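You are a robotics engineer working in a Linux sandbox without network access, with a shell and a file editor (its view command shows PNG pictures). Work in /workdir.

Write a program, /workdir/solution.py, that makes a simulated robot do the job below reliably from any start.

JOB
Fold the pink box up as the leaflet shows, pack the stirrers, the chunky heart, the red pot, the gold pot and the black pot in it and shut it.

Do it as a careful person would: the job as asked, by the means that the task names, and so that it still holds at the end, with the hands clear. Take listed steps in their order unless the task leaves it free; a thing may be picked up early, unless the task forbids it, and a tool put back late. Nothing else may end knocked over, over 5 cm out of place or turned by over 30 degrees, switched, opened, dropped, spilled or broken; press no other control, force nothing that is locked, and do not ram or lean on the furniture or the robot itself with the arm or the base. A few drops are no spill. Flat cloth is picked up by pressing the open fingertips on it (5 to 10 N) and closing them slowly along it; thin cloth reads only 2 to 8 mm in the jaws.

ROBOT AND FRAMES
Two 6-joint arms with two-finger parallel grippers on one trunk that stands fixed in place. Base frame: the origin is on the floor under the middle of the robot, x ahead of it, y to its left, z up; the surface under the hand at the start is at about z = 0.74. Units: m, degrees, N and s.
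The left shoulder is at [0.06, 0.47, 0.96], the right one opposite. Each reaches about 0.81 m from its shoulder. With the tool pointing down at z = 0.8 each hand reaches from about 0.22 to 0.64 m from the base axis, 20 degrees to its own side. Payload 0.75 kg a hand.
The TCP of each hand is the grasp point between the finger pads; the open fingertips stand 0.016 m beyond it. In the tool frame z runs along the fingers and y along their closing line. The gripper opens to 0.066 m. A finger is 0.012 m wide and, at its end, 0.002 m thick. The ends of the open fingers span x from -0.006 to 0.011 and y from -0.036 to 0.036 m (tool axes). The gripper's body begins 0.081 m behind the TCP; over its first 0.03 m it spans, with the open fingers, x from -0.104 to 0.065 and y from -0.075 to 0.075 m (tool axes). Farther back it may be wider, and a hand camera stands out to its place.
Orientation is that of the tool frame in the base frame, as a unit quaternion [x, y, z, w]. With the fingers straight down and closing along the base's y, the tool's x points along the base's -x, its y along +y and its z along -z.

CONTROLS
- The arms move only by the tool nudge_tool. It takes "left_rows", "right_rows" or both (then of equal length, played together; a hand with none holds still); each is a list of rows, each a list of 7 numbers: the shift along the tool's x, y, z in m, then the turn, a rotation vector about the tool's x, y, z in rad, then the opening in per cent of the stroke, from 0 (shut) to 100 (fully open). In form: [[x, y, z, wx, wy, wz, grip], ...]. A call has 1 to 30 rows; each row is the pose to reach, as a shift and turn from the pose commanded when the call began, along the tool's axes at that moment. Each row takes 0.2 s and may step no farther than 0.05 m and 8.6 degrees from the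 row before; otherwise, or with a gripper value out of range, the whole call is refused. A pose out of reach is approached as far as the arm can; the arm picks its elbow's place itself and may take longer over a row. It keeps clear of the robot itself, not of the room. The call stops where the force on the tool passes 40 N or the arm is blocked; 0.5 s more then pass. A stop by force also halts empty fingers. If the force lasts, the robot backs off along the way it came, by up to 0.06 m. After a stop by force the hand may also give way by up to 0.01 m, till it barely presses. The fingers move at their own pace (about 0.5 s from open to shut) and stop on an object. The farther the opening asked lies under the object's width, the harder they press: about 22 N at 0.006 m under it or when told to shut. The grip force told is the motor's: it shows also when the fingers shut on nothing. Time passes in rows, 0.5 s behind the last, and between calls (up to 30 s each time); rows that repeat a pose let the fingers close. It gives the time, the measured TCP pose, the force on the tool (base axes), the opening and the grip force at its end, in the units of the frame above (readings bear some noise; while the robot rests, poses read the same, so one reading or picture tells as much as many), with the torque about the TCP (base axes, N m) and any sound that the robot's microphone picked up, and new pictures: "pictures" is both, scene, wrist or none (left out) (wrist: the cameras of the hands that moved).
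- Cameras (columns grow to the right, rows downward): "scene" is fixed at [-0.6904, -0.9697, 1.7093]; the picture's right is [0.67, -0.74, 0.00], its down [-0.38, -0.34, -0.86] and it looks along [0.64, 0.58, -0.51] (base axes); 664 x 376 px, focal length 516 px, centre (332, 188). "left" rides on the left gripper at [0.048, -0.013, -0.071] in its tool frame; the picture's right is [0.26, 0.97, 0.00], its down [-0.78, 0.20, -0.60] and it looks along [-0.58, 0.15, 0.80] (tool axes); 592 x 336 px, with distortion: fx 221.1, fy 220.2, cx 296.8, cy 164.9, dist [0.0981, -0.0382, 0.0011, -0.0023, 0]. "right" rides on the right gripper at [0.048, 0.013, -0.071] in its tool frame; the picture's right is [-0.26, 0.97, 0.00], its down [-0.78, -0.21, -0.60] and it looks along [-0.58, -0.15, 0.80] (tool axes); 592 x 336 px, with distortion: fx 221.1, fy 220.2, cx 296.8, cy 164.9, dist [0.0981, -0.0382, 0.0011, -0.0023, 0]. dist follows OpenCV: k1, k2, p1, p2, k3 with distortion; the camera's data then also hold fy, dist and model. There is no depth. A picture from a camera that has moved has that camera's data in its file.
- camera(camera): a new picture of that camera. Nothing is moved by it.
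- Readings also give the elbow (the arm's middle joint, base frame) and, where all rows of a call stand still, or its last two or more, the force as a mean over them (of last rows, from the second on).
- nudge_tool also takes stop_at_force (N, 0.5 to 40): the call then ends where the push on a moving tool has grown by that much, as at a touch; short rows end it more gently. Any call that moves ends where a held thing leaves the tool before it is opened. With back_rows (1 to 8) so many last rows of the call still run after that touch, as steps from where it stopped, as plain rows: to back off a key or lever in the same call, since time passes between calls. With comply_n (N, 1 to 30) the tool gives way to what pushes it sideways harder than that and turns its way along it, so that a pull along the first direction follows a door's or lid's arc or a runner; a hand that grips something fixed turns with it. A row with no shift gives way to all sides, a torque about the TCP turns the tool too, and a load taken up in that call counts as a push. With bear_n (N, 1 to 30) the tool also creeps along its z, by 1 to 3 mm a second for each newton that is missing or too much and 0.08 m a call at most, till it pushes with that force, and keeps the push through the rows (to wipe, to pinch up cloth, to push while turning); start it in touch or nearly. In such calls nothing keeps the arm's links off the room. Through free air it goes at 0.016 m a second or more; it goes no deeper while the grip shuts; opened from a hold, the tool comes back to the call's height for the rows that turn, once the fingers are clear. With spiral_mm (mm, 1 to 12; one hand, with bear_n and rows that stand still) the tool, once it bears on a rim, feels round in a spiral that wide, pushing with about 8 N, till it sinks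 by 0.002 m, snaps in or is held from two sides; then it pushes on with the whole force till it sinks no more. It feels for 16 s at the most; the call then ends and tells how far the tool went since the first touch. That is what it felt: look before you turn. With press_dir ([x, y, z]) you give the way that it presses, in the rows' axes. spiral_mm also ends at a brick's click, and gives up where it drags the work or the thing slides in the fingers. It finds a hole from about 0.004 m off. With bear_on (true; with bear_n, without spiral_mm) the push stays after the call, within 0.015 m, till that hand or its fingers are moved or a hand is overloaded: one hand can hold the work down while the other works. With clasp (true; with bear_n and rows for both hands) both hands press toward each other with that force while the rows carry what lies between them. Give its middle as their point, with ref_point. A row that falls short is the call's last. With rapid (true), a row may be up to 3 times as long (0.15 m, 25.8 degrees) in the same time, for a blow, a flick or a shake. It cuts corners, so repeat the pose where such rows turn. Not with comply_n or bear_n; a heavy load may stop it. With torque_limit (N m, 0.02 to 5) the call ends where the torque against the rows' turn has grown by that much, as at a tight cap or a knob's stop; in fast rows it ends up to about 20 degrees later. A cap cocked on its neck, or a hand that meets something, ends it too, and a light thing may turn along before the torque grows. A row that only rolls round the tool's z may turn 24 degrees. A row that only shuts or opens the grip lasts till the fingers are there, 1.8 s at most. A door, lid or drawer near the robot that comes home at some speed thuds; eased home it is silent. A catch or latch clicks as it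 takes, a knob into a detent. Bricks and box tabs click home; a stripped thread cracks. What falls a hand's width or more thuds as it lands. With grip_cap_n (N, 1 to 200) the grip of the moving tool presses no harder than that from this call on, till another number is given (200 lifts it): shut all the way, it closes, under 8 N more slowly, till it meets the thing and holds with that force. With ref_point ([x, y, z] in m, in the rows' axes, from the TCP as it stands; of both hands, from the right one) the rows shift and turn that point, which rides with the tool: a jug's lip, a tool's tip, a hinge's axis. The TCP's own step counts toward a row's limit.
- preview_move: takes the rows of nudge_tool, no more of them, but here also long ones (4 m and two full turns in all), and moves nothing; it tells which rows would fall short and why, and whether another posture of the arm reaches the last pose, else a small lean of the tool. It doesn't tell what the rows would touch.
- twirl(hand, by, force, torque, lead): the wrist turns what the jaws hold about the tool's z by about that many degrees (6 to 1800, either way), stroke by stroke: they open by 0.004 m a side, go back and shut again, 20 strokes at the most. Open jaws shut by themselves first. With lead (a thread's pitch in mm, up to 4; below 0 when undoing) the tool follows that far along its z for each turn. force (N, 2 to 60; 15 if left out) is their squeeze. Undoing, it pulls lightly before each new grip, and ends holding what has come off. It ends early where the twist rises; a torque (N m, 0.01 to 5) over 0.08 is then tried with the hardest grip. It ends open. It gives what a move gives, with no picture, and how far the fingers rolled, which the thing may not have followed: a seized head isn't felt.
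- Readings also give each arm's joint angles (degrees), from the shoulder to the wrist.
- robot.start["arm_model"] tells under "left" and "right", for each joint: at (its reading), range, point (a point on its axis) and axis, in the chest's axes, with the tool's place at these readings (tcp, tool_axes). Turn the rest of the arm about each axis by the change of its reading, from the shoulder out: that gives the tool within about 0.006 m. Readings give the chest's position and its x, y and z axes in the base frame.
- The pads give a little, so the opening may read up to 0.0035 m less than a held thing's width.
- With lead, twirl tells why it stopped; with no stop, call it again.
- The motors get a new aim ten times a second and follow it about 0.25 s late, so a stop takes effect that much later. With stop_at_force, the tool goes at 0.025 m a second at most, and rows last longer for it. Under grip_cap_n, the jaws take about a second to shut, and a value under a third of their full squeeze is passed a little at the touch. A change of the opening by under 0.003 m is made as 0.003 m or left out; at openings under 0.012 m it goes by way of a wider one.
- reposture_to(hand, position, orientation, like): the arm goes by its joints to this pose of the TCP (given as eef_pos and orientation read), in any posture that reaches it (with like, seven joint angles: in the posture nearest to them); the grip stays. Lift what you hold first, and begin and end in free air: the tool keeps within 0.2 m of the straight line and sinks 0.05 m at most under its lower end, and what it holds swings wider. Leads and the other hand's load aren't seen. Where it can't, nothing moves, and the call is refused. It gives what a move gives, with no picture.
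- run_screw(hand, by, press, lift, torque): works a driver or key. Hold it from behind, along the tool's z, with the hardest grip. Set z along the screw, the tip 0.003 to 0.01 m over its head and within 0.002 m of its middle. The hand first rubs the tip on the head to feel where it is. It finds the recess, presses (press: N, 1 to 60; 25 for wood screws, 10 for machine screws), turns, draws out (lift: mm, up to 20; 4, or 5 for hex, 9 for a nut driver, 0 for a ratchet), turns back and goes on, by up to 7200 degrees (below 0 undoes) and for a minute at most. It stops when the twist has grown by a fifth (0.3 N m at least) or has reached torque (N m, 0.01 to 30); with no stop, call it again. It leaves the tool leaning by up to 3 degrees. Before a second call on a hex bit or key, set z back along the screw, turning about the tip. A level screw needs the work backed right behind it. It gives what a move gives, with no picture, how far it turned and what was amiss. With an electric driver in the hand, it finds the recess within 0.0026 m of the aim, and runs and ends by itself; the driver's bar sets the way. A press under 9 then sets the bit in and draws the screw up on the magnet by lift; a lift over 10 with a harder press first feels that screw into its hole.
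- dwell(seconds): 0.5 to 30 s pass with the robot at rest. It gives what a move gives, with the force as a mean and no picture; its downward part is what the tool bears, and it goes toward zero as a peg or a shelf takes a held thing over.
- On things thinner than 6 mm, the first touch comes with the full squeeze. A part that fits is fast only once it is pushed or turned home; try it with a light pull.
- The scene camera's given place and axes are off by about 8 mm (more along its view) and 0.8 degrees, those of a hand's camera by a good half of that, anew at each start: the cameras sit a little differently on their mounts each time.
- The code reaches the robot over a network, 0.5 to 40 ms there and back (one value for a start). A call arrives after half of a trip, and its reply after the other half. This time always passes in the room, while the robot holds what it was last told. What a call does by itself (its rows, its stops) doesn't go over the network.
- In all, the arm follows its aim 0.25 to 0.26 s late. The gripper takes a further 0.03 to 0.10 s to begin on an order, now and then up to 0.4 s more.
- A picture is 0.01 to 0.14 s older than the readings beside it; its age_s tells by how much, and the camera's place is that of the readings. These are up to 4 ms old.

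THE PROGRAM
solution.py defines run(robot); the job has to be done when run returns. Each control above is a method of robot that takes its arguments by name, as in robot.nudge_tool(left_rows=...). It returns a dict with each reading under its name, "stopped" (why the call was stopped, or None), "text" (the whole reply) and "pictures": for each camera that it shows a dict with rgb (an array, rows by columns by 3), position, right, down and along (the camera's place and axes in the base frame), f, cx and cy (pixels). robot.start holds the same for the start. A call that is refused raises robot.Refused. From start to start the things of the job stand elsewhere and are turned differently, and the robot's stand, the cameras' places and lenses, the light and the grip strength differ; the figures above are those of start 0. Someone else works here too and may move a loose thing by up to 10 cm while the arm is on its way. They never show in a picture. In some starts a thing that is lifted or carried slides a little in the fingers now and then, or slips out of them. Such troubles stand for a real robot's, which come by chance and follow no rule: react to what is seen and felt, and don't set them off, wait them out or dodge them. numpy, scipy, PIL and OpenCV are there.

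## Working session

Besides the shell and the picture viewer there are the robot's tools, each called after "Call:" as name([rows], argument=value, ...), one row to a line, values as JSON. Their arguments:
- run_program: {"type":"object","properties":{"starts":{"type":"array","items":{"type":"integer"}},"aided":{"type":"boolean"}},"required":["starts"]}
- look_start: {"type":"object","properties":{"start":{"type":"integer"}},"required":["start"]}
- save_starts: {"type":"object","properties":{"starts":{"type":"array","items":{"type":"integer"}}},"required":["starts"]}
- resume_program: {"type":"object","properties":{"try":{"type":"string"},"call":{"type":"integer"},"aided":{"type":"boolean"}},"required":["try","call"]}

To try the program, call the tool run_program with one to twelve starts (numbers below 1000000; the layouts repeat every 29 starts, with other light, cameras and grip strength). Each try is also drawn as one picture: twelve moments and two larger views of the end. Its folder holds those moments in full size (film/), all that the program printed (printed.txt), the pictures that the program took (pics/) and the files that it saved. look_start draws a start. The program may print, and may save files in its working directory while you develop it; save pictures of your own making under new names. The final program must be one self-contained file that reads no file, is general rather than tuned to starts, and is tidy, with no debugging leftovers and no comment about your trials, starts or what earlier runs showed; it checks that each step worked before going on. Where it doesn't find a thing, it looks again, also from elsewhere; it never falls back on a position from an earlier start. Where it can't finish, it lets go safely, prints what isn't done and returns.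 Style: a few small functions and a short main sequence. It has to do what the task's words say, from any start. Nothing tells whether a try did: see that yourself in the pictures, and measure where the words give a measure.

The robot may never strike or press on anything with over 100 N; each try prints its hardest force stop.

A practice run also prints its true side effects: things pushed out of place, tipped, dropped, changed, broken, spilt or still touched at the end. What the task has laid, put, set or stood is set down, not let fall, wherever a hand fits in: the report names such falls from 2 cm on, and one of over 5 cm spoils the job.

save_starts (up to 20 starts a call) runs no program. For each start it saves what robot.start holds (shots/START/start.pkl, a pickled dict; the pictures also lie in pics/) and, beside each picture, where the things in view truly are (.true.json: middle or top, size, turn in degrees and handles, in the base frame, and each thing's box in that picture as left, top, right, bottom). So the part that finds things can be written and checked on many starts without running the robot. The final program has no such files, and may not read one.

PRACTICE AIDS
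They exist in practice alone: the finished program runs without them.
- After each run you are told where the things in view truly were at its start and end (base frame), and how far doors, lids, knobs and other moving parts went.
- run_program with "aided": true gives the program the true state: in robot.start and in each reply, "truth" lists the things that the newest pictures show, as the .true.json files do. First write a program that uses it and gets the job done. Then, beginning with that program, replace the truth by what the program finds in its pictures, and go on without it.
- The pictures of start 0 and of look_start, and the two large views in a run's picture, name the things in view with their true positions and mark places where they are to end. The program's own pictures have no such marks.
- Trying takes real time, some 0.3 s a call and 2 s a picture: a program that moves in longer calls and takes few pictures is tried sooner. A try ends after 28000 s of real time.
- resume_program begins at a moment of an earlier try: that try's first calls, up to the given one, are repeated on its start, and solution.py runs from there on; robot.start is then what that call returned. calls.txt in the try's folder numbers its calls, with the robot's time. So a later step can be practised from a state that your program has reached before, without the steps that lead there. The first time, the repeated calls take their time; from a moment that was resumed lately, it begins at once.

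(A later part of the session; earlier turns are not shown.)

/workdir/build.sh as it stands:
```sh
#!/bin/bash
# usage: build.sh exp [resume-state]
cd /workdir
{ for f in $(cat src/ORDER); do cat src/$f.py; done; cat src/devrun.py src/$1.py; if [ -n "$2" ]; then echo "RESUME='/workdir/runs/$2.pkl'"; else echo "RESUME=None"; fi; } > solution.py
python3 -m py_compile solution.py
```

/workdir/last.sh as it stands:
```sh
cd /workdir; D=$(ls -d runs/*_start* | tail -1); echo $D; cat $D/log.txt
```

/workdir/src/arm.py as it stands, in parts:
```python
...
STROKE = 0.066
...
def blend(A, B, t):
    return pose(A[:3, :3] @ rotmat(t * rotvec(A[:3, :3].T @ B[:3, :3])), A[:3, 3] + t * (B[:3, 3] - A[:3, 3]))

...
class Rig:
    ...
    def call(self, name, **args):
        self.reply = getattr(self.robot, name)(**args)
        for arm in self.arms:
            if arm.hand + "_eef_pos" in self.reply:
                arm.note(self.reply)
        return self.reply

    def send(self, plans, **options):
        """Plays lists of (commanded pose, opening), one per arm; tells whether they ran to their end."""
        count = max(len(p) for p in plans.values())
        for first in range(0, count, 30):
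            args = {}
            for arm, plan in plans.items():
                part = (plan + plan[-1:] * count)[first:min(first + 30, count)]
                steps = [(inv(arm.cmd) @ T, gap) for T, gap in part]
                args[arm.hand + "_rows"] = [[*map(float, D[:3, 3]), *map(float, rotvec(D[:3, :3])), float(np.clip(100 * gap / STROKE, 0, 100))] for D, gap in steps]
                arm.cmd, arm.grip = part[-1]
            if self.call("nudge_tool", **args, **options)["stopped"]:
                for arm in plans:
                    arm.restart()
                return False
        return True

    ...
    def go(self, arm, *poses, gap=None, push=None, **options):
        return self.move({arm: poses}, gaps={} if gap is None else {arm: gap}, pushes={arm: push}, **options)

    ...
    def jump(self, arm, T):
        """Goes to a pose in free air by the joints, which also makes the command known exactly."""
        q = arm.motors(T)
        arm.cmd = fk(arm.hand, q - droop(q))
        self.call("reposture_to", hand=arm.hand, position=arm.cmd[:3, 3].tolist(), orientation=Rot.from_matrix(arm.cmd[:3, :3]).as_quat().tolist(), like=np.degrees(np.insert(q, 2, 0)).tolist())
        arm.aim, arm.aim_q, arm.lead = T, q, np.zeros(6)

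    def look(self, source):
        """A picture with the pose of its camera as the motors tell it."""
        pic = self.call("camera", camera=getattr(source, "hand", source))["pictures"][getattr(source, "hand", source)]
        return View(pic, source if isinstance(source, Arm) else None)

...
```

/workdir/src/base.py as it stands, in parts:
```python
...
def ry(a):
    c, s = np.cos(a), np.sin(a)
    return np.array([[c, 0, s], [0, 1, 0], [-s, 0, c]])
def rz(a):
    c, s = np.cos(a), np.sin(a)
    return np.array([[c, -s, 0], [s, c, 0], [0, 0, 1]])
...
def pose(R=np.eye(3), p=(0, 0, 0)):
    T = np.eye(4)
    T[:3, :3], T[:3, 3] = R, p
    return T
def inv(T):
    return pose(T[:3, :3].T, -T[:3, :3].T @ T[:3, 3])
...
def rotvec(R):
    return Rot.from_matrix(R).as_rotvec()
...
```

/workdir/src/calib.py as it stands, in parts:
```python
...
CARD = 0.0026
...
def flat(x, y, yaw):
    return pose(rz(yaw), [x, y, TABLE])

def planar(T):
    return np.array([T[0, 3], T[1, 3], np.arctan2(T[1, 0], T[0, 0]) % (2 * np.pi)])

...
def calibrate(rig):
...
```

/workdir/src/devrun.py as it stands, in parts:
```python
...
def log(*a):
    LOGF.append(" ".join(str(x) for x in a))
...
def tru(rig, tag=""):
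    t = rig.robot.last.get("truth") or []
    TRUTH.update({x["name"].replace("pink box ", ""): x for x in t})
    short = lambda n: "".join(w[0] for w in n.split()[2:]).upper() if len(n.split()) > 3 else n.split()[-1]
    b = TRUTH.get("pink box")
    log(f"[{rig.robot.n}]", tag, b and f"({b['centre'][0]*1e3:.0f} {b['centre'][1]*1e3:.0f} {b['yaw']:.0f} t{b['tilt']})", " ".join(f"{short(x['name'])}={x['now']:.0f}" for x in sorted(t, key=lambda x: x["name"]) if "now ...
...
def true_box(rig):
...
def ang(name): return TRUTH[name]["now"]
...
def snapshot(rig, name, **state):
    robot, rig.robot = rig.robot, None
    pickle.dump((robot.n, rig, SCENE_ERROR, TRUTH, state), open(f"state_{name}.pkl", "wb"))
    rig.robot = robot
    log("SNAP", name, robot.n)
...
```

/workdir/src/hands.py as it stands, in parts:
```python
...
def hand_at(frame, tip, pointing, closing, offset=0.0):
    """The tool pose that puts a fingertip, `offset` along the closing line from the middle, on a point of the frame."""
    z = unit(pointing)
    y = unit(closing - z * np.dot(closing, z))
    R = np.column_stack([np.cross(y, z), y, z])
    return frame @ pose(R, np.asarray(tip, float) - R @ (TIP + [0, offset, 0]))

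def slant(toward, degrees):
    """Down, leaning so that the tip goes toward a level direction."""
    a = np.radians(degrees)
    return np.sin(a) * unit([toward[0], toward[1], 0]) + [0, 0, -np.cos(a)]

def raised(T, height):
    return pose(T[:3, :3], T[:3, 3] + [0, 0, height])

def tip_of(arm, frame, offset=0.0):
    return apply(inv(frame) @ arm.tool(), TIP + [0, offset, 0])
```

```bash
cd /workdir && ./last.sh | cut -c1-170
```

```text
runs/022_start11
drag miss [array([-13.5, -10.4,  -0. ]), array([ 0.2, -3.5, -0. ])] [array([-2.7, 13.9, 12.6]), array([2.1, 3.7, 2.4])]
drag miss [array([-8.1, -3.6, -0. ]), array([-0.1,  0.2, -0. ])] [array([-1.1, 12.9, 11.1]), array([5.6, 4.9, 3.5])]
drag miss [array([-2.1,  2.2, -0. ]), array([-0.1,  0.5, -0. ])] [array([ 8.6, -3.4,  8.6]), array([5.2, 4.3, 3.9])]
drag miss [array([ 4.5,  4.1, -0. ]), array([ 0. ,  0.6, -0. ])] [array([10.1, -7.9,  3.2]), array([2. , 2.4, 4.2])]
[38] dragged [ 0.349  -0.1861  3.0696] (349 -186 176 t0) 
SNAP drag 38
[41] press B[-58.3   0.9] A[ 7.3 -2.   3.5] gap 0.0656 0.0 F [ 6.   2.7 29.5] (349 -186 176 t0) 
[42] shut B[-53.8   1.1] A[ 5.3 -2.2  3.4] gap 0.0592 13.2 F [ 2.4 -0.2 27.9] (351 -187 176 t0) 
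[43] in B[-43.8   1.2] A[ 4.8 -0.3  3.8] gap 0.0486 7.4 F [17.1  4.8 18.1] (341 -187 176 t0) 
[44] lean B[-12.7  14.4] A[13.3  3.   3.7] gap 0.0281 0.0 F [ 8.3  5.6 27.9] (328 -186 174 t0) 
[45] held B[-12.4  14.4] A[13.4  3.1  3.7] gap 0.0279 0.1 F [ 7.7  4.8 27.6] (328 -186 174 t0) 
STOP 46 stopped in row 1 (right hand): the force on the tool passed its limit at 40 N (the readings are from after the stop); the commanded pose is now the me
[46] open B[-42.1  29.5] A[18.5  2.   4.3] gap 0.0656 0.1 F [4.4 4.3 1.8] (323 -185 174 t0) 
[47] back B[-54.2   1.8] A[11.7 -1.3  3.4] gap 0.066 0.7 F [-13.3  -5.5   9.9] (330 -183 174 t0) 
[48] press B[-58.5   1.1] A[7.5 0.  3.3] gap 0.066 0.7 F [-9.  -5.2 20.7] (331 -182 174 t0) 
[49] shut B[-44.6   1.6] A[-0.7 -1.6  3.3] gap 0.0439 12.4 F [-2.6  0.8 22.2] (339 -182 174 t0) 
[50] in B[-22.8   1. ] A[11.9  3.5  3.6] gap 0.0348 9.1 F [11.2  2.5 12.2] (317 -185 174 t0) 
[51] lean B[-9.5 18.9] A[15.1  3.9  4.2] gap 0.0287 0.0 F [ 3.8 -1.1 23.5] (313 -184 174 t0) 
[52] held B[-9.3 19. ] A[15.2  3.9  4.2] gap 0.0286 0.0 F [ 3.8 -1.2 22.7] (313 -184 174 t0) 
[53] open B[-38.6  37.7] A[16.9  1.5  4.3] gap 0.0648 0.1 F [-11.1  -7.3  17. ] (311 -182 174 t0) 
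[54] back B[-53.9   1.7] A[12.1 -0.9  3.7] gap 0.066 0.8 F [-12.2  -5.1   8.8] (316 -180 174 t0) 
[55] pinch B[-1.3  4. ] A[-1.3  3.8  4. ] gap 0.0 21.2 F [8.1 5.2 0.2] (322 -182 173 t0) 
[56] top B[-0.1  4.3] A[-0.1  2.5  4.3] gap 0.0 20.7 F [3.5 1.  6.1] (321 -181 174 t0) 
[57] held B[0.3 4.2] A[0.3 2.4 4.2] gap 0.0 20.7 F [ 2.1 -1.   6.1] (320 -181 174 t0) 
[59] done B[-45.1 106.8] A[ 20.9  -2.8 105.9] gap 0.066 0.1 F [-1.7  0.8 -5.4] (317 -179 174 t0) 
[60] far [ 0.3169 -0.1788  3.0359] (317 -179 174 t0) 
SNAP far 60
real 46 cpu 1
```

```bash
cd /workdir && cat > src/fold.py <<'E'

# ---------------------------------------------------------------- folding
X, Y, Z = np.eye(3)

def hinge_frame(box, x, y, inward):
    """A frame on a crease of the flat blank whose x axis points from the flap to the panel that carries it."""
    return box @ pose(rz(np.arctan2(inward[1], inward[0])), [x, y, 0])

def shifted(T, shift):
    return pose(T[:3, :3], T[:3, 3] + shift)

def carry(rig, box, goal, s):
    """Slides the box by one of its side walls."""
    arm, T = rig.right, hand_at(np.eye(4), [s * 0.101, 0.03, 0.026], slant(-s * X, 8), X)
    rig.go(arm, raised(box @ T, 0.07), box @ T, gap=0.05)
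    rig.go(arm, arm.aim, gap=0.0, grip_cap_n=200)
    rig.go(arm, *[blend(box, goal, t) @ T for t in np.linspace(0.2, 1, 5)], goal @ T, speed=0.015)
    rig.go(arm, arm.aim, gap=0.03)
    rig.go(arm, raised(arm.aim, 0.07))

def crease(rig, arm, frame, side, width, strokes, top):
    """Raises a flat flap between the fingers, one of which stands on the panel beside the crease."""
    def at(inside, lean, gap, height=CARD):
        return hand_at(frame, [inside, 0, height], slant(X, -lean), side * X, side * gap / 2)
    def show(tag):
        g = side * arm.gap / 2
        tru(rig, f"{tag} B{(tip_of(arm,frame,-g)*1e3).round(1)[[0,2]]} A{(tip_of(arm,frame,g)*1e3).round(1)[[0,2]]} gap {arm.gap} {rig.reply[arm.hand+'_gripper_force']} F {np.linalg.norm(arm.force):.0f}")
    inside = 0.008
    rig.go(arm, at(inside, -2.5, STROKE, 0.09), at(inside, -2.5, STROKE, 0.014), gap=STROKE)
    for rest, lean, press in strokes:
        reach = width * np.cos(np.radians(rest))
        wide = min(STROKE, reach + 0.018)
        rig.go(arm, at(inside, -2.5 if rest == 0 else -1, wide), speed=0.006, gap=wide)
        rig.press(arm, -press * Z)
        rig.go(arm, arm.aim, gap=reach - 0.006, grip_cap_n=14); show("shut")
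        rig.go(arm, at(inside, lean, arm.gap + 0.003), speed=0.006); show("lean")
        rig.call("dwell", seconds=2); show("held")
        left = arm.gap + 0.002 - reach
        rig.go(arm, at(inside, lean, wide), gap=wide, push=-0.7 * press * Z)
        rig.go(arm, at(inside, 0, wide), speed=0.012, push=-6 * Z); show("back")
        frame = frame @ pose(p=(tip_of(arm, frame, side * arm.gap / 2) - left * X) * [1, 1, 0])
        rig.go(arm, raised(arm.aim, 0.004), at(inside, 0, wide, 0.007), push=0 * Z, speed=0.006)
    if top is None:
        return rig.go(arm, raised(arm.aim, 0.09))
    rig.go(arm, at(inside, 0, arm.grip), speed=0.006, push=-10 * Z)
    rig.go(arm, at(inside, 10, 0.05), at(inside / 2, 20, 0.03), at(0.002, 25, 0.003), gap=[0.04, 0.02, 0.0], speed=0.006, grip_cap_n=200); show("pinch")
    rig.go(arm, at(0.002, top - 90, 0.003), speed=0.008, push=[0, 0, -8]); show("top")
    rig.call("dwell", seconds=9); show("held")
    rig.go(arm, at(0.004, 20, 0.03), at(0.015, 0, 0.05, 0.01), gap=[0.03, 0.05], speed=0.012, push=[0, 0, 0])
    rig.go(arm, raised(arm.aim, 0.09), gap=STROKE); show("done")
E
cat > src/e12.py <<'E'
def locate(rig):
    rig.look("scene"); return true_box(rig)
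def experiment(rig, box=None):
    L,R=rig.arms
    if box is None:
        box=calibrate(rig); rig.go(L,L.aim); snapshot(rig,'cal',box=box)
    crease(rig,R,hinge_frame(box,-0.0965,0.04,X),1,0.0512,[(0,22,26),(8,34,24),(20,36,20)],134)
    box=locate(rig); tru(rig,f'far {planar(box)}')
    if ang('left side')<60: return
    carry(rig,box,flat(0.375,-0.2,np.pi),-1)
    box=locate(rig); tru(rig,f'carried {planar(box)}')
    snapshot(rig,'far',box=box)
    crease(rig,R,hinge_frame(box,0.0965,0.0,-X),-1,0.0512,[(0,22,26),(8,42,24)],134)
    box=locate(rig); tru(rig,f'near {planar(box)}')
    snapshot(rig,'near',box=box)
E
./build.sh e12 011_start11/state_cal
```

```text
(no output)
```

Call:
resume_program(try="011_start11", call=25, aided=true)

```text
start 11: the program ran to its end; ended at 110 s after 32 calls; force stops 0; side effects: none; picture: runs/023_start11/film.png
truly, at the start (base frame, m): pink box middle [0.345, -0.037, 0.741], turned 166.0 degrees; stirrers middle [0.307, 0.361, 0.748], turned 99.0 degrees; pink box inside top [0.344, -0.039, 0.743], turned 166.0 degrees; chunky heart middle [0.427, 0.291, 0.749], turned -54.0 degrees; red pot middle [0.362, 0.205, 0.755], turned 173.0 degrees; gold pot middle [0.585, 0.246, 0.755], turned 53.0 degrees; black pot middle [0.507, 0.189, 0.755], turned -34.0 degrees; pink box right side middle [0.226, -0.008, 0.741], turned to 0.0 degrees (shut 90.0, open 0.0); pink box right front ear middle [0.254, 0.101, 0.741], turned to -0.0 degrees (shut 90.0, open 0.0); pink box front wall middle [0.372, 0.072, 0.741], turned to -0.0 degrees (shut 90.0, open 0.0); pink box right back ear middle [0.199, -0.116, 0.741], turned to 0.0 degrees (shut 90.0, open 0.0); pink box back wall middle [0.318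, -0.146, 0.741], turned to -0.0 degrees (shut 90.0, open 0.0); pink box wall top middle [0.379, 0.1, 0.741], turned to -0.0 degrees (shut 90.0, open 0.0); pink box inner wall middle [0.386, 0.127, 0.741], turned to -0.0 degrees (shut 90.0, open 0.0); pink box left side middle [0.463, -0.067, 0.741], turned to 0.0 degrees (shut 90.0, open 0.0); pink box left front ear middle [0.49, 0.042, 0.741], turned to -0.0 degrees (shut 90.0, open 0.0)
truly, at the end (base frame, m): pink box middle [0.288, -0.028, 0.741], turned 168.0 degrees; stirrers middle [0.307, 0.361, 0.748], turned 99.0 degrees; pink box inside top [0.287, -0.03, 0.743], turned 168.0 degrees; chunky heart middle [0.427, 0.291, 0.749], turned -54.0 degrees; red pot middle [0.362, 0.205, 0.755], turned 173.0 degrees; gold pot middle [0.585, 0.246, 0.755], turned 53.0 degrees; black pot middle [0.507, 0.189, 0.755], turned -34.0 degrees; pink box left side middle [0.407, -0.054, 0.745], turned to 8.9 degrees (shut 90.0, open 0.0); pink box left back ear middle [0.383, -0.163, 0.746], turned to 0.4 degrees (shut 90.0, open 0.0); pink box left front ear middle [0.43, 0.056, 0.746], turned to 0.5 degrees (shut 90.0, open 0.0); pink box back wall middle [0.264, -0.138, 0.741], turned to -0.0 degrees (shut 90.0, open 0.0); pink box left lid wing middle [0.35, -0.27, 0.742], turned to 0.8 degrees (shut 90.0, open 0.0); pink box front wall middle [0.311, 0.081, 0.742], turned to 0.3 degrees (shut 90.0, open 0.0); pink box wall top middle [0.317, 0.11, 0.742], turned to -0.1 degrees (shut 90.0, open 0.0); pink box lid middle [0.241, -0.243, 0.741], turned to 0.0 degrees (shut 90.0, open 0.0); box leaflet middle [0.677, -0.088, 0.873], turned -92.0 degrees
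truly, parts that move: pink box right side turns from 90 (shut) to 0 (open) degrees: 0 at the start, 0 to 0.1 on the way, 0.1 at the end; pink box right front ear turns from 90 (shut) to 0 (open) degrees: -0 at the start, -0 to -0 on the way, -0 at the end; pink box front wall turns from 90 (shut) to 0 (open) degrees: -0 at the start, -0 to 0.7 on the way, 0.3 at the end; pink box right back ear turns from 90 (shut) to 0 (open) degrees: 0 at the start, 0 to 0 on the way, 0 at the end; pink box back wall turns from 90 (shut) to 0 (open) degrees: -0 at the start, -0 to 0.8 on the way, -0 at the end; pink box wall top turns from 90 (shut) to 0 (open) degrees: -0 at the start, -0.1 to -0 on the way, -0.1 at the end; pink box inner wall turns from 90 (shut) to 0 (open) degrees: -0 at the start, -0.1 to -0 on the way, -0.1 at the end; pink box left side turns from 90 (shut) to 0 (open) degrees: 0 at the start, 0 to 36.3 on the way, 8.9 at the end
```

```bash
cd /workdir && ./last.sh | cut -c1-170
```

```text
runs/023_start11
[29] shut B[-54.2   1. ] A[3.3 3.4] gap 0.0575 12.0 F 30 (348 -38 166 t0) 
[30] lean B[-38.4  19.7] A[2.7 4. ] gap 0.044 0.0 F 19 (348 -38 166 t0) LS=2
[31] held B[-38.3  19.8] A[2.8 4. ] gap 0.044 0.0 F 19 (348 -38 166 t0) LS=2
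[33] back B[-59.1   4.2] A[6.7 3.7] gap 0.0658 0.1 F 14 (345 -38 166 t0) LS=2
[37] shut B[-57.    1.8] A[7.9 3.1] gap 0.0649 13.2 F 26 (339 -37 166 t0) LS=2
[38] lean B[-33.3  28.6] A[5.5 4.3] gap 0.0457 0.1 F 17 (340 -37 166 t0) LS=5
[39] held B[-33.   28.7] A[5.5 4.4] gap 0.0456 0.0 F 17 (340 -37 166 t0) LS=5
[41] back B[-58.5   4.3] A[7.  3.7] gap 0.0655 0.0 F 13 (339 -37 166 t0) LS=5
[45] shut B[-57.1   1.9] A[6.  3.4] gap 0.0632 12.8 F 23 (329 -35 167 t0) LS=5
[46] lean B[-35.1  27.7] A[-0.6  4.2] gap 0.0417 0.1 F 15 (324 -35 166 t0) LS=8
[47] held B[-34.9  27.6] A[-0.5  4.1] gap 0.0417 0.0 F 15 (324 -35 166 t0) LS=8
[49] back B[-62.5   4. ] A[2.8 3.4] gap 0.0653 0.0 F 13 (321 -35 166 t0) LS=8
[52] pinch B[-36.9  27.4] A[-8.  13.4] gap 0.0321 27.3 F 22 (309 -32 166 t0) LS=36
[53] top B[-7.4  4.1] A[-7.4  4.1] gap 0.0 20.6 F 13 (305 -32 166 t3) LS=3
[54] held B[-7.3  4.1] A[-7.3  4.1] gap 0.0 20.2 F 13 (305 -32 166 t3) LS=3
[56] done B[-42.7  95.6] A[23.3 95.8] gap 0.066 0.1 F 6 (288 -28 168 t0) LS=9
[57] far [ 0.2875 -0.0283  2.9296] (288 -28 168 t0) LS=9
real 37 cpu 1
```

```bash
cd /workdir && cat > src/e13.py <<'E'
def locate(rig):
    rig.look("scene"); return true_box(rig)
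def experiment(rig, box=None):
    L,R=rig.arms; arm=R
    def at(inside, lean, gap, height=CARD):
        return hand_at(frame, [inside, 0, height], slant(X, -lean), X, gap / 2)
    def s():
        t={x["name"]:x for x in rig.robot.last["truth"]}
        return f"{arm.gap*1e3:.1f}/{rig.reply['right_gripper_force']:.0f}/{t['pink box left side']['now']:.0f}"
    first=True
    for P,lean in ((8,0),(16,0),(24,0),(24,12)):
        frame=hinge_frame(locate(rig),-0.0965,0.0,X)
        if first: rig.jump(R,at(0.012,0,STROKE,0.06)); first=False
        rig.go(arm,at(0.012,0,STROKE,0.03),at(0.012,0,STROKE,0.012),gap=STROKE)
        rig.go(arm,at(0.012,0,STROKE),speed=0.006)
        rig.press(arm,-P*Z)
        out=[]
        for cap in (4,6,8,10,12,14,17,20,23,26):
            rig.go(arm,arm.aim,gap=0.04,grip_cap_n=cap); out.append(s())
            if lean and cap==8: rig.go(arm,at(0.012,lean,arm.gap),speed=0.006); out.append('L'+s())
            if arm.gap<0.050: break
        log(P,lean,*out,(tip_of(arm,frame,arm.gap/2)*1e3).round(1),arm.force)
        rig.go(arm,arm.aim,gap=STROKE); rig.go(arm,raised(arm.aim,0.03),push=0*Z)
    for P,cap,push in ((16,10,0),(26,10,0),(26,10,8),(26,14,0),(26,18,0)):
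        frame=hinge_frame(locate(rig),-0.0965,0.0,X)
        rig.go(arm,at(0.010,0,STROKE,0.03),at(0.010,0,STROKE,0.012),gap=STROKE); out=[s()]
        rig.go(arm,at(0.010,0,STROKE),speed=0.006)
        rig.press(arm,-P*Z)
        rig.go(arm,arm.aim,gap=0.04,grip_cap_n=cap); out.append(s()); g=arm.gap
        if push: rig.press(arm,-P*Z+push*frame[:3,0]); out.append('p'+s())
        for lean in range(6,40,3):
            rig.go(arm,at(0.010,lean,g),speed=0.006); out.append(s())
            if arm.gap<0.043: break
        log(P,cap,push,*out)
        rig.go(arm,arm.aim,gap=STROKE); rig.go(arm,raised(arm.aim,0.03),push=0*Z)
E
./build.sh e13 011_start11/state_cal
```

```text
(no output)
```

Call:
resume_program(try="023_start11", call=57, aided=true)

```text
start 11: the program ran to its end; ended at 251 s after 121 calls; force stops 1, the hardest at 40 N; side effects: none; picture: runs/024_start11/film.png
truly, at the start (base frame, m): pink box middle [0.345, -0.037, 0.741], turned 166.0 degrees; stirrers middle [0.307, 0.361, 0.748], turned 99.0 degrees; pink box inside top [0.344, -0.039, 0.743], turned 166.0 degrees; chunky heart middle [0.427, 0.291, 0.749], turned -54.0 degrees; red pot middle [0.362, 0.205, 0.755], turned 173.0 degrees; gold pot middle [0.585, 0.246, 0.755], turned 53.0 degrees; black pot middle [0.507, 0.189, 0.755], turned -34.0 degrees; pink box right side middle [0.226, -0.008, 0.741], turned to 0.0 degrees (shut 90.0, open 0.0); pink box right front ear middle [0.254, 0.101, 0.741], turned to -0.0 degrees (shut 90.0, open 0.0); pink box front wall middle [0.372, 0.072, 0.741], turned to -0.0 degrees (shut 90.0, open 0.0); pink box right back ear middle [0.199, -0.116, 0.741], turned to 0.0 degrees (shut 90.0, open 0.0); pink box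 back wall middle [0.318, -0.146, 0.741], turned to -0.0 degrees (shut 90.0, open 0.0); pink box wall top middle [0.379, 0.1, 0.741], turned to -0.0 degrees (shut 90.0, open 0.0); pink box inner wall middle [0.386, 0.127, 0.741], turned to -0.0 degrees (shut 90.0, open 0.0); pink box left side middle [0.463, -0.067, 0.741], turned to 0.0 degrees (shut 90.0, open 0.0); pink box left front ear middle [0.49, 0.042, 0.741], turned to -0.0 degrees (shut 90.0, open 0.0)
truly, at the end (base frame, m): pink box middle [0.233, -0.025, 0.742], turned 167.0 degrees; stirrers middle [0.307, 0.361, 0.748], turned 99.0 degrees; pink box inside top [0.233, -0.027, 0.743], turned 167.0 degrees; chunky heart middle [0.427, 0.291, 0.749], turned -54.0 degrees; red pot middle [0.362, 0.205, 0.755], turned 173.0 degrees; gold pot middle [0.585, 0.246, 0.755], turned 53.0 degrees; black pot middle [0.507, 0.189, 0.755], turned -34.0 degrees; pink box left side middle [0.349, -0.052, 0.754], turned to 30.1 degrees (shut 90.0, open 0.0); pink box left front ear middle [0.374, 0.058, 0.754], turned to -0.1 degrees (shut 90.0, open 0.0); pink box left back ear middle [0.323, -0.16, 0.754], turned to 0.2 degrees (shut 90.0, open 0.0); pink box front wall middle [0.258, 0.085, 0.742], turned to 0.0 degrees (shut 90.0, open 0.0); pink box back wall middle [0.208, -0.134, 0.742], turned to -0.0 degrees (shut 90.0, open 0.0); pink box wall top middle [0.265, 0.113, 0.742], turned to -0.0 degrees (shut 90.0, open 0.0); pink box inner wall middle [0.271, 0.14, 0.742], turned to -0.1 degrees (shut 90.0, open 0.0); pink box left lid wing middle [0.292, -0.267, 0.742], turned to 0.7 degrees (shut 90.0, open 0.0); pink box right side middle [0.114, 0.003, 0.742], turned to 0.1 degrees (shut 90.0, open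 0.0)
truly, parts that move: pink box right side turns from 90 (shut) to 0 (open) degrees: 0 at the start, -0.1 to 0.1 on the way, 0.1 at the end; pink box right front ear turns from 90 (shut) to 0 (open) degrees: -0 at the start, -0 to -0 on the way, -0 at the end; pink box front wall turns from 90 (shut) to 0 (open) degrees: -0 at the start, -0 to 0.8 on the way, 0 at the end; pink box right back ear turns from 90 (shut) to 0 (open) degrees: 0 at the start, 0 to 0 on the way, 0 at the end; pink box back wall turns from 90 (shut) to 0 (open) degrees: -0 at the start, -0.2 to 0.8 on the way, -0 at the end; pink box wall top turns from 90 (shut) to 0 (open) degrees: -0 at the start, -0.2 to -0 on the way, -0 at the end; pink box inner wall turns from 90 (shut) to 0 (open) degrees: -0 at the start, -0.2 to -0 on the way, -0.1 at the end; pink box left side turns from 90 (shut) to 0 (open) degrees: 0 at the start, 0 to 61.7 on the way, 30.1 at the end
```

```bash
cd /workdir && ./last.sh | cut -c1-220
```

```text
runs/024_start11
8 0 61.9/4/9 61.9/4/9 61.5/7/9 61.4/8/9 58.5/7/10 50.0/7/11 45.6/14/12 [ 0.2 -0.1  4.1] [ 0.9 -0.5 11. ]
16 0 63.2/3/10 63.2/6/10 63.1/8/10 62.9/10/10 62.9/11/10 62.7/13/10 58.0/11/11 56.1/11/12 47.3/17/14 [2.3 1.2 3.5] [-1.2 -4.8 20.9]
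STOP 68 stopped in row 1 (right hand): the force on the tool passed its limit at 40 N (the readings are from after the stop); the commanded pose is now the me
24 0 62.6/3/11 62.4/6/11 62.2/8/11 62.2/10/11 62.2/11/11 62.1/13/11 62.1/16/11 62.1/16/11 61.9/21/11 42.7/7/16 [-0.1  0.1  5.1] [-0.6 -1.2  2.7]
24 12 60.4/2/13 60.2/8/13 60.2/8/13 L59.2/4/28 58.8/8/28 51.2/4/25 47.4/12/24 [5.2 1.3 3.7] [ 1.5 -0.6 10.2]
16 10 0 66.0/0/13 48.3/8/13 46.6/8/20 46.1/8/23 45.7/8/26 45.7/9/29 45.7/8/32 45.7/9/34 45.2/7/37 44.9/8/40 44.9/8/43 44.9/8/46 44.9/8/49 44.9/8/52
26 10 0 65.8/0/22 55.3/8/22 54.1/8/31 53.6/8/34 53.0/8/38 51.2/6/42 44.2/6/43 43.3/8/45 43.3/8/48 43.3/8/50 43.2/8/53 43.2/7/56 43.2/7/59 43.0/7/62
26 10 8 66.0/0/29 45.1/8/38 p41.1/4/43 39.8/0/52
26 14 0 65.6/0/30 42.7/7/42 40.6/2/52
26 18 0 65.6/0/30 43.0/7/41 41.1/2/50
real 80 cpu 1
```

```bash
cd /workdir && cat > src/e14.py <<'E'
def locate(rig):
    rig.look("scene"); return true_box(rig)
FLAPS={'left side':(-0.0965,0.04,X,X,0.0512),'right side':(0.0965,0.0,-X,-X,0.0512),'left lid wing':(-0.0924,0.23,X,X,0.0428),'right lid wing':(0.0924,0.23,-X,-X,0.0428),'lid flap':(0.0,0.3005,-Y,X,0.0435)}
def experiment(rig, box=None):
    L,R=rig.arms; arm=R
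    if box is None:
        box=calibrate(rig); rig.go(L,L.aim); snapshot(rig,'cal',box=box)
    for name,cap,P,drag,pitch in TRIALS:
        x,y,inw,_,width=FLAPS[name]
        side=-1 if name.startswith('right') else 1
        def at(inside, lean, gap, height=CARD):
            return hand_at(frame, [inside, 0, height], ry(np.radians(lean))@slant(Y,pitch), side*X, side*gap / 2)
        def s():
            t={x["name"]:x for x in rig.robot.last["truth"]}
            return f"{arm.gap*1e3:.1f}/{rig.reply['right_gripper_force']:.0f}/{t.get('pink box '+name,{'now':-99})['now']:.0f}"
        frame=hinge_frame(locate(rig),x,y,inw)
        d=0.062-width; wide=STROKE
        rig.go(arm,at(d,-2.5,wide,0.09),at(d,-2.5,wide,0.012),gap=wide); rig.look(R)
        rig.go(arm,at(d,-2.5,wide),speed=0.006); out=[s()]
        rig.press(arm,-P*Z)
        rig.go(arm,arm.aim,gap=width-0.007,grip_cap_n=cap); out.append(s()); g=arm.gap
        zs=[tip_of(arm,frame,k*side*g/2)[2]*1e3 for k in (-1,1)]
        for lean in (3,7,10,12,14,16,18,20,22):
            rig.go(arm,at(d+drag*lean/20,lean,STROKE),speed=0.006); out.append(s())
            if arm.gap<width-0.005: break
        log(name,cap,P,drag,pitch,np.round(zs,1),*out,arm.force)
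        rig.go(arm,arm.aim,gap=STROKE); rig.go(arm,raised(arm.aim,0.07),push=0*Z)
TRIALS=[('left side',8,24,0,0),('left lid wing',8,24,0,0),('lid flap',12,24,0.015,0),('right lid wing',18,26,0.015,0),('right side',12,24,0,20),('left side',12,24,0.015,0),('left lid wing',18,26,0.015,0)]
E
./build.sh e14
```

```text
(no output)
```

Call:
run_program(starts=[20], aided=true)

```text
start 20: the program ran to its end; ended at 125 s after 91 calls; force stops 0; side effects: none; picture: runs/025_start20/film.png
truly, at the start (base frame, m): pink box middle [0.382, -0.135, 0.741], turned 173.0 degrees; stirrers middle [0.476, 0.175, 0.748], turned -93.0 degrees; pink box inside top [0.382, -0.137, 0.743], turned 173.0 degrees; chunky heart middle [0.579, 0.203, 0.749], turned -89.0 degrees; red pot middle [0.386, 0.18, 0.755], turned -136.0 degrees; gold pot middle [0.303, 0.199, 0.755], turned -81.0 degrees; black pot middle [0.461, 0.333, 0.755], turned 150.0 degrees; pink box right front ear middle [0.276, -0.008, 0.741], turned to -0.0 degrees (shut 90.0, open 0.0); pink box right side middle [0.261, -0.12, 0.741], turned to 0.0 degrees (shut 90.0, open 0.0); pink box front wall middle [0.397, -0.024, 0.741], turned to -0.0 degrees (shut 90.0, open 0.0); pink box wall top middle [0.4, 0.005, 0.741], turned to -0.0 degrees (shut 90.0, open 0.0); pink box inner wall middle [0.404, 0.033, 0.741], turned to -0.0 degrees (shut 90.0, open 0.0); pink box right back ear middle [0.247, -0.23, 0.741], turned to 0.0 degrees (shut 90.0, open 0.0); pink box back wall middle [0.368, -0.246, 0.741], turned to -0.0 degrees (shut 90.0, open 0.0); pink box left front ear middle [0.518, -0.039, 0.741], turned to -0.0 degrees (shut 90.0, open 0.0); pink box left side middle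 [0.504, -0.15, 0.741], turned to 0.0 degrees (shut 90.0, open 0.0)
truly, at the end (base frame, m): pink box middle [0.378, -0.132, 0.742], turned 171.0 degrees; stirrers middle [0.476, 0.175, 0.748], turned -93.0 degrees; pink box inside top [0.378, -0.134, 0.743], turned 171.0 degrees; chunky heart middle [0.579, 0.203, 0.749], turned -89.0 degrees; red pot middle [0.386, 0.18, 0.755], turned -136.0 degrees; gold pot middle [0.303, 0.199, 0.755], turned -81.0 degrees; black pot middle [0.461, 0.333, 0.755], turned 150.0 degrees; pink box left lid wing middle [0.454, -0.37, 0.742], turned to 0.3 degrees (shut 90.0, open 0.0); pink box lid middle [0.344, -0.349, 0.741], turned to 0.2 degrees (shut 90.0, open 0.0); pink box left back ear middle [0.482, -0.262, 0.742], turned to 0.2 degrees (shut 90.0, open 0.0); pink box lid flap middle [0.329, -0.45, 0.742], turned to 0.3 degrees (shut 90.0, open 0.0); pink box back wall middle [0.361, -0.243, 0.742], turned to -0.2 degrees (shut 90.0, open 0.0); pink box right lid wing middle [0.233, -0.335, 0.742], turned to 0.7 degrees (shut 90.0, open 0.0); pink box left side middle [0.499, -0.151, 0.742], turned to 0.2 degrees (shut 90.0, open 0.0); pink box right back ear middle [0.241, -0.224, 0.742], turned to 0.1 degrees (shut 90.0, open 0.0); pink box inner wall middle [0.405, 0.035, 0.742], turned to 0.0 degrees (shut 90.0, open 0.0)
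truly, parts that move: pink box right front ear turns from 90 (shut) to 0 (open) degrees: -0 at the start, -0 to 0.1 on the way, 0.1 at the end; pink box right side turns from 90 (shut) to 0 (open) degrees: 0 at the start, 0 to 0.1 on the way, 0.1 at the end; pink box front wall turns from 90 (shut) to 0 (open) degrees: -0 at the start, -0 to 0.4 on the way, 0 at the end; pink box wall top turns from 90 (shut) to 0 (open) degrees: -0 at the start, -0 to -0 on the way, 0 at the end; pink box inner wall turns from 90 (shut) to 0 (open) degrees: -0 at the start, -0 to -0 on the way, 0 at the end; pink box right back ear turns from 90 (shut) to 0 (open) degrees: 0 at the start, 0 to 0.1 on the way, 0.1 at the end; pink box back wall turns from 90 (shut) to 0 (open) degrees: -0 at the start, -0.3 to 0.2 on the way, -0.2 at the end; pink box left front ear turns from 90 (shut) to 0 (open) degrees: -0 at the start, -0 to 0.1 on the way, 0.1 at the end
```

```bash
cd /workdir && ./last.sh | cut -c1-220
```

```text
runs/025_start20
look right 0 True 131 [0.07] [ 0.3875 -0.1415  3.0615]
look right 1 True 85 [0.08 0.06] [ 0.3901 -0.1413  2.9998]
look right 2 True 147 [0.09 0.07 0.06] [ 0.3901 -0.1414  2.9987]
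look right 3 True 80 [0.08 0.09 0.08 0.08] [ 0.3899 -0.1411  3.0008]
look right 4 True 83 [0.09 0.06 0.11 0.17 0.28] [ 0.3905 -0.1413  2.9977]
look right 5 True 134 [0.12 0.11 0.09 0.17 0.27 0.1 ] [ 0.3905 -0.1416  2.9995]
look left 0 True 171 [0.12 0.1  0.09 0.16 0.27 0.1  0.06] [ 0.381  -0.1322  3.0282]
look left 1 True 76 [0.12 0.1  0.09 0.15 0.26 0.1  0.11 0.17] [ 0.3802 -0.1315  3.0305]
look left 2 True 133 [0.12 0.09 0.09 0.15 0.26 0.1  0.12 0.16 0.18] [ 0.3797 -0.131   3.0317]
look left 3 True 104 [0.12 0.09 0.1  0.14 0.26 0.1  0.13 0.32 0.16 0.17] [ 0.3801 -0.1314  3.0302]
look left 4 True 81 [0.14 0.08 0.09 0.12 0.3  0.09 0.12 0.19 0.22 0.19 0.23] [ 0.3796 -0.131   3.031 ]
SNAP cal 25
left side 8 24 0 0 [0.8 3.4] 66.0/0/0 62.7/7/0 45.3/2/0 [ 1.6  1.1 21.1]
left lid wing 8 24 0 0 [0.4 3. ] 65.7/0/0 64.8/6/0 44.1/3/0 37.2/1/0 [ 0.3  0.8 22.8]
lid flap 12 24 0.015 0 [-0.2  2.6] 66.0/0/0 60.9/10/0 56.7/9/7 56.1/10/13 38.4/0/0 [-3.5 -3.2 22.2]
  ! 57 right hand out of reach, approached as far as the arm can: row 16 (row 16: the arm would meet the robot's body; short by 0.014 m and 0.0 degrees)
  ! 59 right hand out of reach, approached as far as the arm can: row 1 (row 1: the arm would meet the robot's body; short by 0.004 m and 0.0 degrees)
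  ! 60 right hand out of reach, approached as far as the arm can: row 1 (row 1: the arm would meet the robot's body; short by 0.006 m and 1.0 degrees)
right lid wing 18 26 0.015 0 [47.8 49.2] 65.7/0/1 35.7/0/1 35.7/0/1 [-6.7 -2.   1.5]
right side 12 24 0 20 [40.4 41.1] 65.7/0/0 44.4/0/0 44.4/0/0 [-5.7 -6.   3.1]
left side 12 24 0.015 0 [35.3 38.2] 65.4/0/0 44.7/0/0 44.7/0/0 [12.3  8.3 -4.4]
left lid wing 18 26 0.015 0 [38.2 40.7] 65.7/0/0 35.7/0/0 35.7/0/0 [ 9.3  1.  -4.7]
real 67 cpu 4
```

```bash
cd /workdir && cat > src/e14.py <<'E'
def locate(rig):
    rig.look("scene"); return true_box(rig)
FLAPS={'left side':(-0.0965,0.04,X,X,0.0512),'right side':(0.0965,0.0,-X,-X,0.0512),'left lid wing':(-0.0924,0.23,X,X,0.0428),'right lid wing':(0.0924,0.23,-X,-X,0.0428),'lid flap':(0.0,0.3005,-Y,X,0.0435),'inner wall':(0,-0.1444,Y,X,0.0494)}
def experiment(rig, box=None):
    L,R=rig.arms; arm=R
    for name,cap,P,pre,drag in TRIALS:
        x,y,inw,_,width=FLAPS[name]
        side=-1 if name.startswith('right') or name.startswith('inner') else 1
        def at(inside, lean, gap, height=CARD):
            return hand_at(frame, [inside, 0, height], slant(X,-lean), side*X, side*gap / 2)
        def s():
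            t={x["name"]:x for x in rig.robot.last["truth"]}
            c=t.get('pink box '+name,{'now':-99}); b=t.get('pink box lid' if 'lid' in name else 'pink box',{'centre':[0,0,0]})
            u=np.dot(b['centre'],frame[:3,0])*1e3; u0.append(u)
            return f"{arm.gap*1e3:.1f}/{rig.reply['right_gripper_force']:.0f}/{c['now']:.0f}°/{u-u0[0]:+.0f}"
        u0=[]
        frame=hinge_frame(locate(rig),x,y,inw)
        d=0.061-width; wide=STROKE
        rig.go(arm,at(d,-2.5,wide,0.09),at(d,-2.5,wide,0.012),gap=wide); rig.look(R)
        rig.go(arm,at(d,-2.5,wide),speed=0.006); out=[s()]
        rig.press(arm,-P*Z)
        rig.go(arm,arm.aim,gap=width-0.007,grip_cap_n=cap); out.append(s()); g=arm.gap
        zs=[tip_of(arm,frame,k*side*g/2)[2]*1e3 for k in (-1,1)]
        for lean in (-1,3,7,10,13,16,19,22,25,28):
            rig.go(arm,at(d+pre+drag*lean/20,lean,g),speed=0.006); out.append(s())
            if arm.gap<width-0.005: break
        log(name,cap,P,pre,drag,np.round(zs,1),*out,arm.force)
        rig.go(arm,arm.aim,gap=STROKE); rig.go(arm,raised(arm.aim,0.07),push=0*Z)
    for y in (-0.45,-0.35,-0.2):
      for z in (0.0,0.03):
        out=[]
        for x in (0.27,0.26,0.25,0.24,0.23,0.22):
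            T=hand_at(flat(x,y,np.pi),[0,0,z],-Z,X); D=inv(R.cmd)@T
            r=rig.robot.robot.preview_move(right_rows=[[*map(float,D[:3,3]),*map(float,rotvec(D[:3,:3])),100.]])
            out.append('short' in r['text'] and 'body' in r['text'])
        log(y,z,out)
    log(r['text'][:300])
TRIALS=[('left side',16,24,0.012,0.010),('left lid wing',21,25,0.0,0.0),('lid flap',20,25,0.008,0.01),('inner wall',16,25,0.0,0.0),('left side',16,24,0.012,0.010)]
E
./build.sh e14 025_start20/state_cal
```

```text
(no output)
```

Call:
resume_program(try="025_start20", call=25, aided=true)

```text
start 20: the program ran to its end; ended at 96 s after 43 calls; force stops 3, the hardest at 53 N; side effects: none; picture: runs/026_start20/film.png
truly, at the start (base frame, m): pink box middle [0.382, -0.135, 0.741], turned 173.0 degrees; stirrers middle [0.476, 0.175, 0.748], turned -93.0 degrees; pink box inside top [0.382, -0.137, 0.743], turned 173.0 degrees; chunky heart middle [0.579, 0.203, 0.749], turned -89.0 degrees; red pot middle [0.386, 0.18, 0.755], turned -136.0 degrees; gold pot middle [0.303, 0.199, 0.755], turned -81.0 degrees; black pot middle [0.461, 0.333, 0.755], turned 150.0 degrees; pink box right front ear middle [0.276, -0.008, 0.741], turned to -0.0 degrees (shut 90.0, open 0.0); pink box right side middle [0.261, -0.12, 0.741], turned to 0.0 degrees (shut 90.0, open 0.0); pink box front wall middle [0.397, -0.024, 0.741], turned to -0.0 degrees (shut 90.0, open 0.0); pink box wall top middle [0.4, 0.005, 0.741], turned to -0.0 degrees (shut 90.0, open 0.0); pink box inner wall middle [0.404, 0.033, 0.741], turned to -0.0 degrees (shut 90.0, open 0.0); pink box right back ear middle [0.247, -0.23, 0.741], turned to 0.0 degrees (shut 90.0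, open 0.0); pink box back wall middle [0.368, -0.246, 0.741], turned to -0.0 degrees (shut 90.0, open 0.0); pink box left front ear middle [0.518, -0.039, 0.741], turned to -0.0 degrees (shut 90.0, open 0.0); pink box left side middle [0.504, -0.15, 0.741], turned to 0.0 degrees (shut 90.0, open 0.0)
truly, at the end (base frame, m): pink box middle [0.362, -0.096, 0.741], turned 168.0 degrees; stirrers middle [0.476, 0.175, 0.748], turned -93.0 degrees; chunky heart middle [0.579, 0.203, 0.749], turned -89.0 degrees; red pot middle [0.386, 0.18, 0.755], turned -136.0 degrees; black pot middle [0.461, 0.333, 0.755], turned 150.0 degrees; pink box lid flap middle [0.297, -0.411, 0.744], turned to 5.7 degrees (shut 90.0, open 0.0); pink box lid middle [0.317, -0.311, 0.742], turned to -0.1 degrees (shut 90.0, open 0.0); pink box left lid wing middle [0.426, -0.337, 0.742], turned to 0.5 degrees (shut 90.0, open 0.0); pink box right lid wing middle [0.207, -0.291, 0.742], turned to -0.0 degrees (shut 90.0, open 0.0); pink box back wall middle [0.339, -0.206, 0.742], turned to 0.1 degrees (shut 90.0, open 0.0); pink box left back ear middle [0.459, -0.23, 0.742], turned to 0.2 degrees (shut 90.0, open 0.0); pink box right back ear middle [0.22, -0.181, 0.742], turned to 0.1 degrees (shut 90.0, open 0.0); pink box inner wall middle [0.396, 0.07, 0.742], turned to 0.0 degrees (shut 90.0, open 0.0); pink box right front ear middle [0.265, 0.039, 0.742], turned to 0.2 degrees (shut 90.0, open 0.0); pink box wall top middle [0.391, 0.042, 0.742], turned to 0.0 degrees (shut 90.0, open 0.0); pink box front wall middle [0.385, 0.014, 0.742], turned to 0.2 degrees (shut 90.0, open 0.0)
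truly, parts that move: pink box right front ear turns from 90 (shut) to 0 (open) degrees: -0 at the start, -0 to 0.2 on the way, 0.2 at the end; pink box right side turns from 90 (shut) to 0 (open) degrees: 0 at the start, 0 to 0.2 on the way, 0.2 at the end; pink box front wall turns from 90 (shut) to 0 (open) degrees: -0 at the start, -0 to 0.7 on the way, 0.2 at the end; pink box wall top turns from 90 (shut) to 0 (open) degrees: -0 at the start, -0 to -0 on the way, 0 at the end; pink box inner wall turns from 90 (shut) to 0 (open) degrees: -0 at the start, -0 to -0 on the way, 0 at the end; pink box right back ear turns from 90 (shut) to 0 (open) degrees: 0 at the start, 0 to 0.1 on the way, 0.1 at the end; pink box back wall turns from 90 (shut) to 0 (open) degrees: -0 at the start, -0.3 to 0.1 on the way, 0.1 at the end; pink box left front ear turns from 90 (shut) to 0 (open) degrees: -0 at the start, -0 to 0.4 on the way, 0.4 at the end
else {arm: gap}, pushes={arm: push}, **options)
           ~~~~~~~~~^^^^^^^^^^^^^^^^^^^^^^^^^^^^^^^^^^^^^^^^^^^^^^^^^^^^^^^^^^^^^^^^^^^^^^^^^^^^^^^^^^^^^
  File "solution.py", line 237, in move
    plans[arm] = list(zip(arm.commands([blend(w[i], w[i + 1], t) for i, t in marks], pushes.get(arm)), openings))
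                          ~~~~~~~~~~~~^^^^^^^^^^^^^^^^^^^^^^^^^^^^^^^^^^^^^^^^^^^^^^^^^^^^^^^^^^^^^^^
  File "solution.py", line 184, in commands
    raise Trouble(f"the {self.hand} arm does not reach {T[:3, 3].round(3)}")
<run_path>.Trouble: the right arm does not reach [0.394 0.038 0.844]
```

```bash
cd /workdir && ./last.sh | cut -c1-260
```

```text
runs/026_start20
left side 16 24 0.012 0.01 [0.8 3.4] 66.0/0/0°/+0 56.7/14/0°/-4 55.8/16/3°/+3 55.5/14/7°/+6 55.5/14/11°/+8 51.0/15/13°/+13 48.9/15/14°/+16 42.9/0/0°/+16 [11.5  4.1 15.4]
left lid wing 21 25 0.0 0.0 [0.1 2.7] 65.4/0/0°/+0 62.1/18/0°/-2 62.1/17/2°/-2 61.5/19/9°/-1 35.4/0/0°/+3 [ 1.   1.  18.6]
STOP 57 stopped in row 3 (right hand): the force on the tool passed its limit at 47 N (the readings are from after the stop); the commanded pose is now the me
STOP 64 stopped in row 1 (right hand): the force on the tool passed its limit at 40 N (the readings are from after the stop); the commanded pose is now the me
lid flap 20 25 0.008 0.01 [-0.2  2.5] 65.4/0/0°/+0 57.6/18/0°/-4 58.2/0/2°/-1 50.4/19/8°/+2 50.1/18/12°/+5 49.8/19/16°/+7 49.5/19/19°/+8 49.2/18/22°/+11 42.3/13/23°/+17 39.3/0/6°/+26 35.1/0/0°/+32 [ -3.7 -10.3  18.6]
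STOP 66 stopped in row 1 (right hand): the force on the tool passed its limit at 53 N (the readings are from after the stop); the commanded pose is now the me
Traceback (most recent call last):
  File "solution.py", line 614, in run
    experiment(rig, **state)
    ~~~~~~~~~~^^^^^^^^^^^^^^
  File "solution.py", line 638, in experiment
    rig.go(arm,at(d,-2.5,wide,0.09),at(d,-2.5,wide,0.012),gap=wide); rig.look(R)
    ~~~~~~^^^^^^^^^^^^^^^^^^^^^^^^^^^^^^^^^^^^^^^^^^^^^^^^^^^^^^^^^
  File "solution.py", line 241, in go
    return self.move({arm: poses}, gaps={} if gap is None else {arm: gap}, pushes={arm: push}, **options)
           ~~~~~~~~~^^^^^^^^^^^^^^^^^^^^^^^^^^^^^^^^^^^^^^^^^^^^^^^^^^^^^^^^^^^^^^^^^^^^^^^^^^^^^^^^^^^^^
  File "solution.py", line 237, in move
    plans[arm] = list(zip(arm.commands([blend(w[i], w[i + 1], t) for i, t in marks], pushes.get(arm)), openings))
                          ~~~~~~~~~~~~^^^^^^^^^^^^^^^^^^^^^^^^^^^^^^^^^^^^^^^^^^^^^^^^^^^^^^^^^^^^^^^
  File "solution.py", line 184, in commands
    raise Trouble(f"the {self.hand} arm does not reach {T[:3, 3].round(3)}")
<run_path>.Trouble: the right arm does not reach [0.394 0.038 0.844]

real 33 cpu 1
```

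```bash
cd /workdir && python3 - <<'E'
s=open('src/e14.py').read()
a=s.index("        rig.go(arm,arm.aim,gap=width-0.007"); b=s.index("    for y in (-0.45")
s=s[:a]+'''        rig.go(arm,arm.aim,gap=width-0.003,grip_cap_n=cap); out.append(s()); g=arm.gap
        rig.go(arm,at(d+pre,-2.5,g),gap=g-under); out.append(s())
        zs=[tip_of(arm,frame,k*side*g/2)[2]*1e3 for k in (-1,1)]
        for lean in (4,10,15,20,25,30,35):
            rig.go(arm,at(d+pre,lean,g),speed=0.006); out.append(s())
            if rig.reply['right_gripper_force']<0.5 and out[-1].split('/')[2][:-1] in '012345': break
        log(name,cap,P,pre,under,np.round(zs,1),*out,arm.force)
        rig.go(arm,at(d+pre,lean,STROKE),gap=STROKE,push=-8*Z); rig.go(arm,raised(arm.aim,0.07),push=0*Z); log(s())
'''+s[b:]
s=s.replace("P,pre,drag in","P,pre,under in")
s=s[:s.index("TRIALS=[")]+"TRIALS=[('left side',14,24,0.003,0.004),('left lid wing',14,20,0.003,0.003),('lid flap',14,20,0.0,0.004),('left side',14,20,0.003,0.003)]\n"
open('src/e14.py','w').write(s)
s=open('src/arm.py').read()
s=s.replace('''            if self.call("nudge_tool", **args, **options)["stopped"]:''','''            reply = self.call("nudge_tool", **args, **options)
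            if reply["stopped"] or "out of reach" in reply["text"]:''')
open('src/arm.py','w').write(s)
E
./build.sh e14 025_start20/state_cal
```

```text
(no output)
```

Call:
resume_program(try="025_start20", call=25, aided=true)

```text
start 20: the program ran to its end; ended at 123 s after 100 calls; force stops 2, the hardest at 52 N; side effects: none; picture: runs/027_start20/film.png
truly, at the start (base frame, m): pink box middle [0.382, -0.135, 0.741], turned 173.0 degrees; stirrers middle [0.476, 0.175, 0.748], turned -93.0 degrees; pink box inside top [0.382, -0.137, 0.743], turned 173.0 degrees; chunky heart middle [0.579, 0.203, 0.749], turned -89.0 degrees; red pot middle [0.386, 0.18, 0.755], turned -136.0 degrees; gold pot middle [0.303, 0.199, 0.755], turned -81.0 degrees; black pot middle [0.461, 0.333, 0.755], turned 150.0 degrees; pink box right front ear middle [0.276, -0.008, 0.741], turned to -0.0 degrees (shut 90.0, open 0.0); pink box right side middle [0.261, -0.12, 0.741], turned to 0.0 degrees (shut 90.0, open 0.0); pink box front wall middle [0.397, -0.024, 0.741], turned to -0.0 degrees (shut 90.0, open 0.0); pink box wall top middle [0.4, 0.005, 0.741], turned to -0.0 degrees (shut 90.0, open 0.0); pink box inner wall middle [0.404, 0.033, 0.741], turned to -0.0 degrees (shut 90.0, open 0.0); pink box right back ear middle [0.247, -0.23, 0.741], turned to 0.0 degrees (shut 90.0, open 0.0); pink box back wall middle [0.368, -0.246, 0.741], turned to -0.0 degrees (shut 90.0, open 0.0); pink box left front ear middle [0.518, -0.039, 0.741], turned to -0.0 degrees (shut 90.0, open 0.0); pink box left side middle [0.504, -0.15, 0.741], turned to 0.0 degrees (shut 90.0, open 0.0)
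truly, at the end (base frame, m): pink box middle [0.375, -0.135, 0.741], turned 170.0 degrees; stirrers middle [0.476, 0.175, 0.748], turned -93.0 degrees; pink box inside top [0.375, -0.136, 0.743], turned 170.0 degrees; chunky heart middle [0.579, 0.203, 0.749], turned -89.0 degrees; red pot middle [0.386, 0.18, 0.755], turned -136.0 degrees; gold pot middle [0.303, 0.199, 0.755], turned -81.0 degrees; black pot middle [0.461, 0.333, 0.755], turned 150.0 degrees; pink box left side middle [0.495, -0.156, 0.748], turned to 15.6 degrees (shut 90.0, open 0.0); pink box left back ear middle [0.475, -0.266, 0.748], turned to 0.0 degrees (shut 90.0, open 0.0); pink box back wall middle [0.356, -0.245, 0.742], turned to 0.0 degrees (shut 90.0, open 0.0); pink box left front ear middle [0.514, -0.045, 0.748], turned to -0.0 degrees (shut 90.0, open 0.0); pink box left lid wing middle [0.446, -0.373, 0.744], turned to 6.2 degrees (shut 90.0, open 0.0); pink box front wall middle [0.395, -0.024, 0.742], turned to 0.4 degrees (shut 90.0, open 0.0); pink box wall top middle [0.4, 0.004, 0.742], turned to -0.0 degrees (shut 90.0, open 0.0); pink box lid middle [0.337, -0.35, 0.742], turned to -0.0 degrees (shut 90.0, open 0.0); pink box inner wall middle [0.405, 0.032, 0.742], turned to -0.0 degrees (shut 90.0, open 0.0)
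truly, parts that move: pink box right front ear turns from 90 (shut) to 0 (open) degrees: -0 at the start, -0 to -0 on the way, -0 at the end; pink box right side turns from 90 (shut) to 0 (open) degrees: 0 at the start, 0 to 0.2 on the way, 0.2 at the end; pink box front wall turns from 90 (shut) to 0 (open) degrees: -0 at the start, -0 to 0.4 on the way, 0.4 at the end; pink box wall top turns from 90 (shut) to 0 (open) degrees: -0 at the start, -0 to -0 on the way, -0 at the end; pink box inner wall turns from 90 (shut) to 0 (open) degrees: -0 at the start, -0 to -0 on the way, -0 at the end; pink box right back ear turns from 90 (shut) to 0 (open) degrees: 0 at the start, 0 to 0.5 on the way, 0.5 at the end; pink box back wall turns from 90 (shut) to 0 (open) degrees: -0 at the start, -0.1 to 0.2 on the way, 0 at the end; pink box left front ear turns from 90 (shut) to 0 (open) degrees: -0 at the start, -0 to -0 on the way, -0 at the end
```

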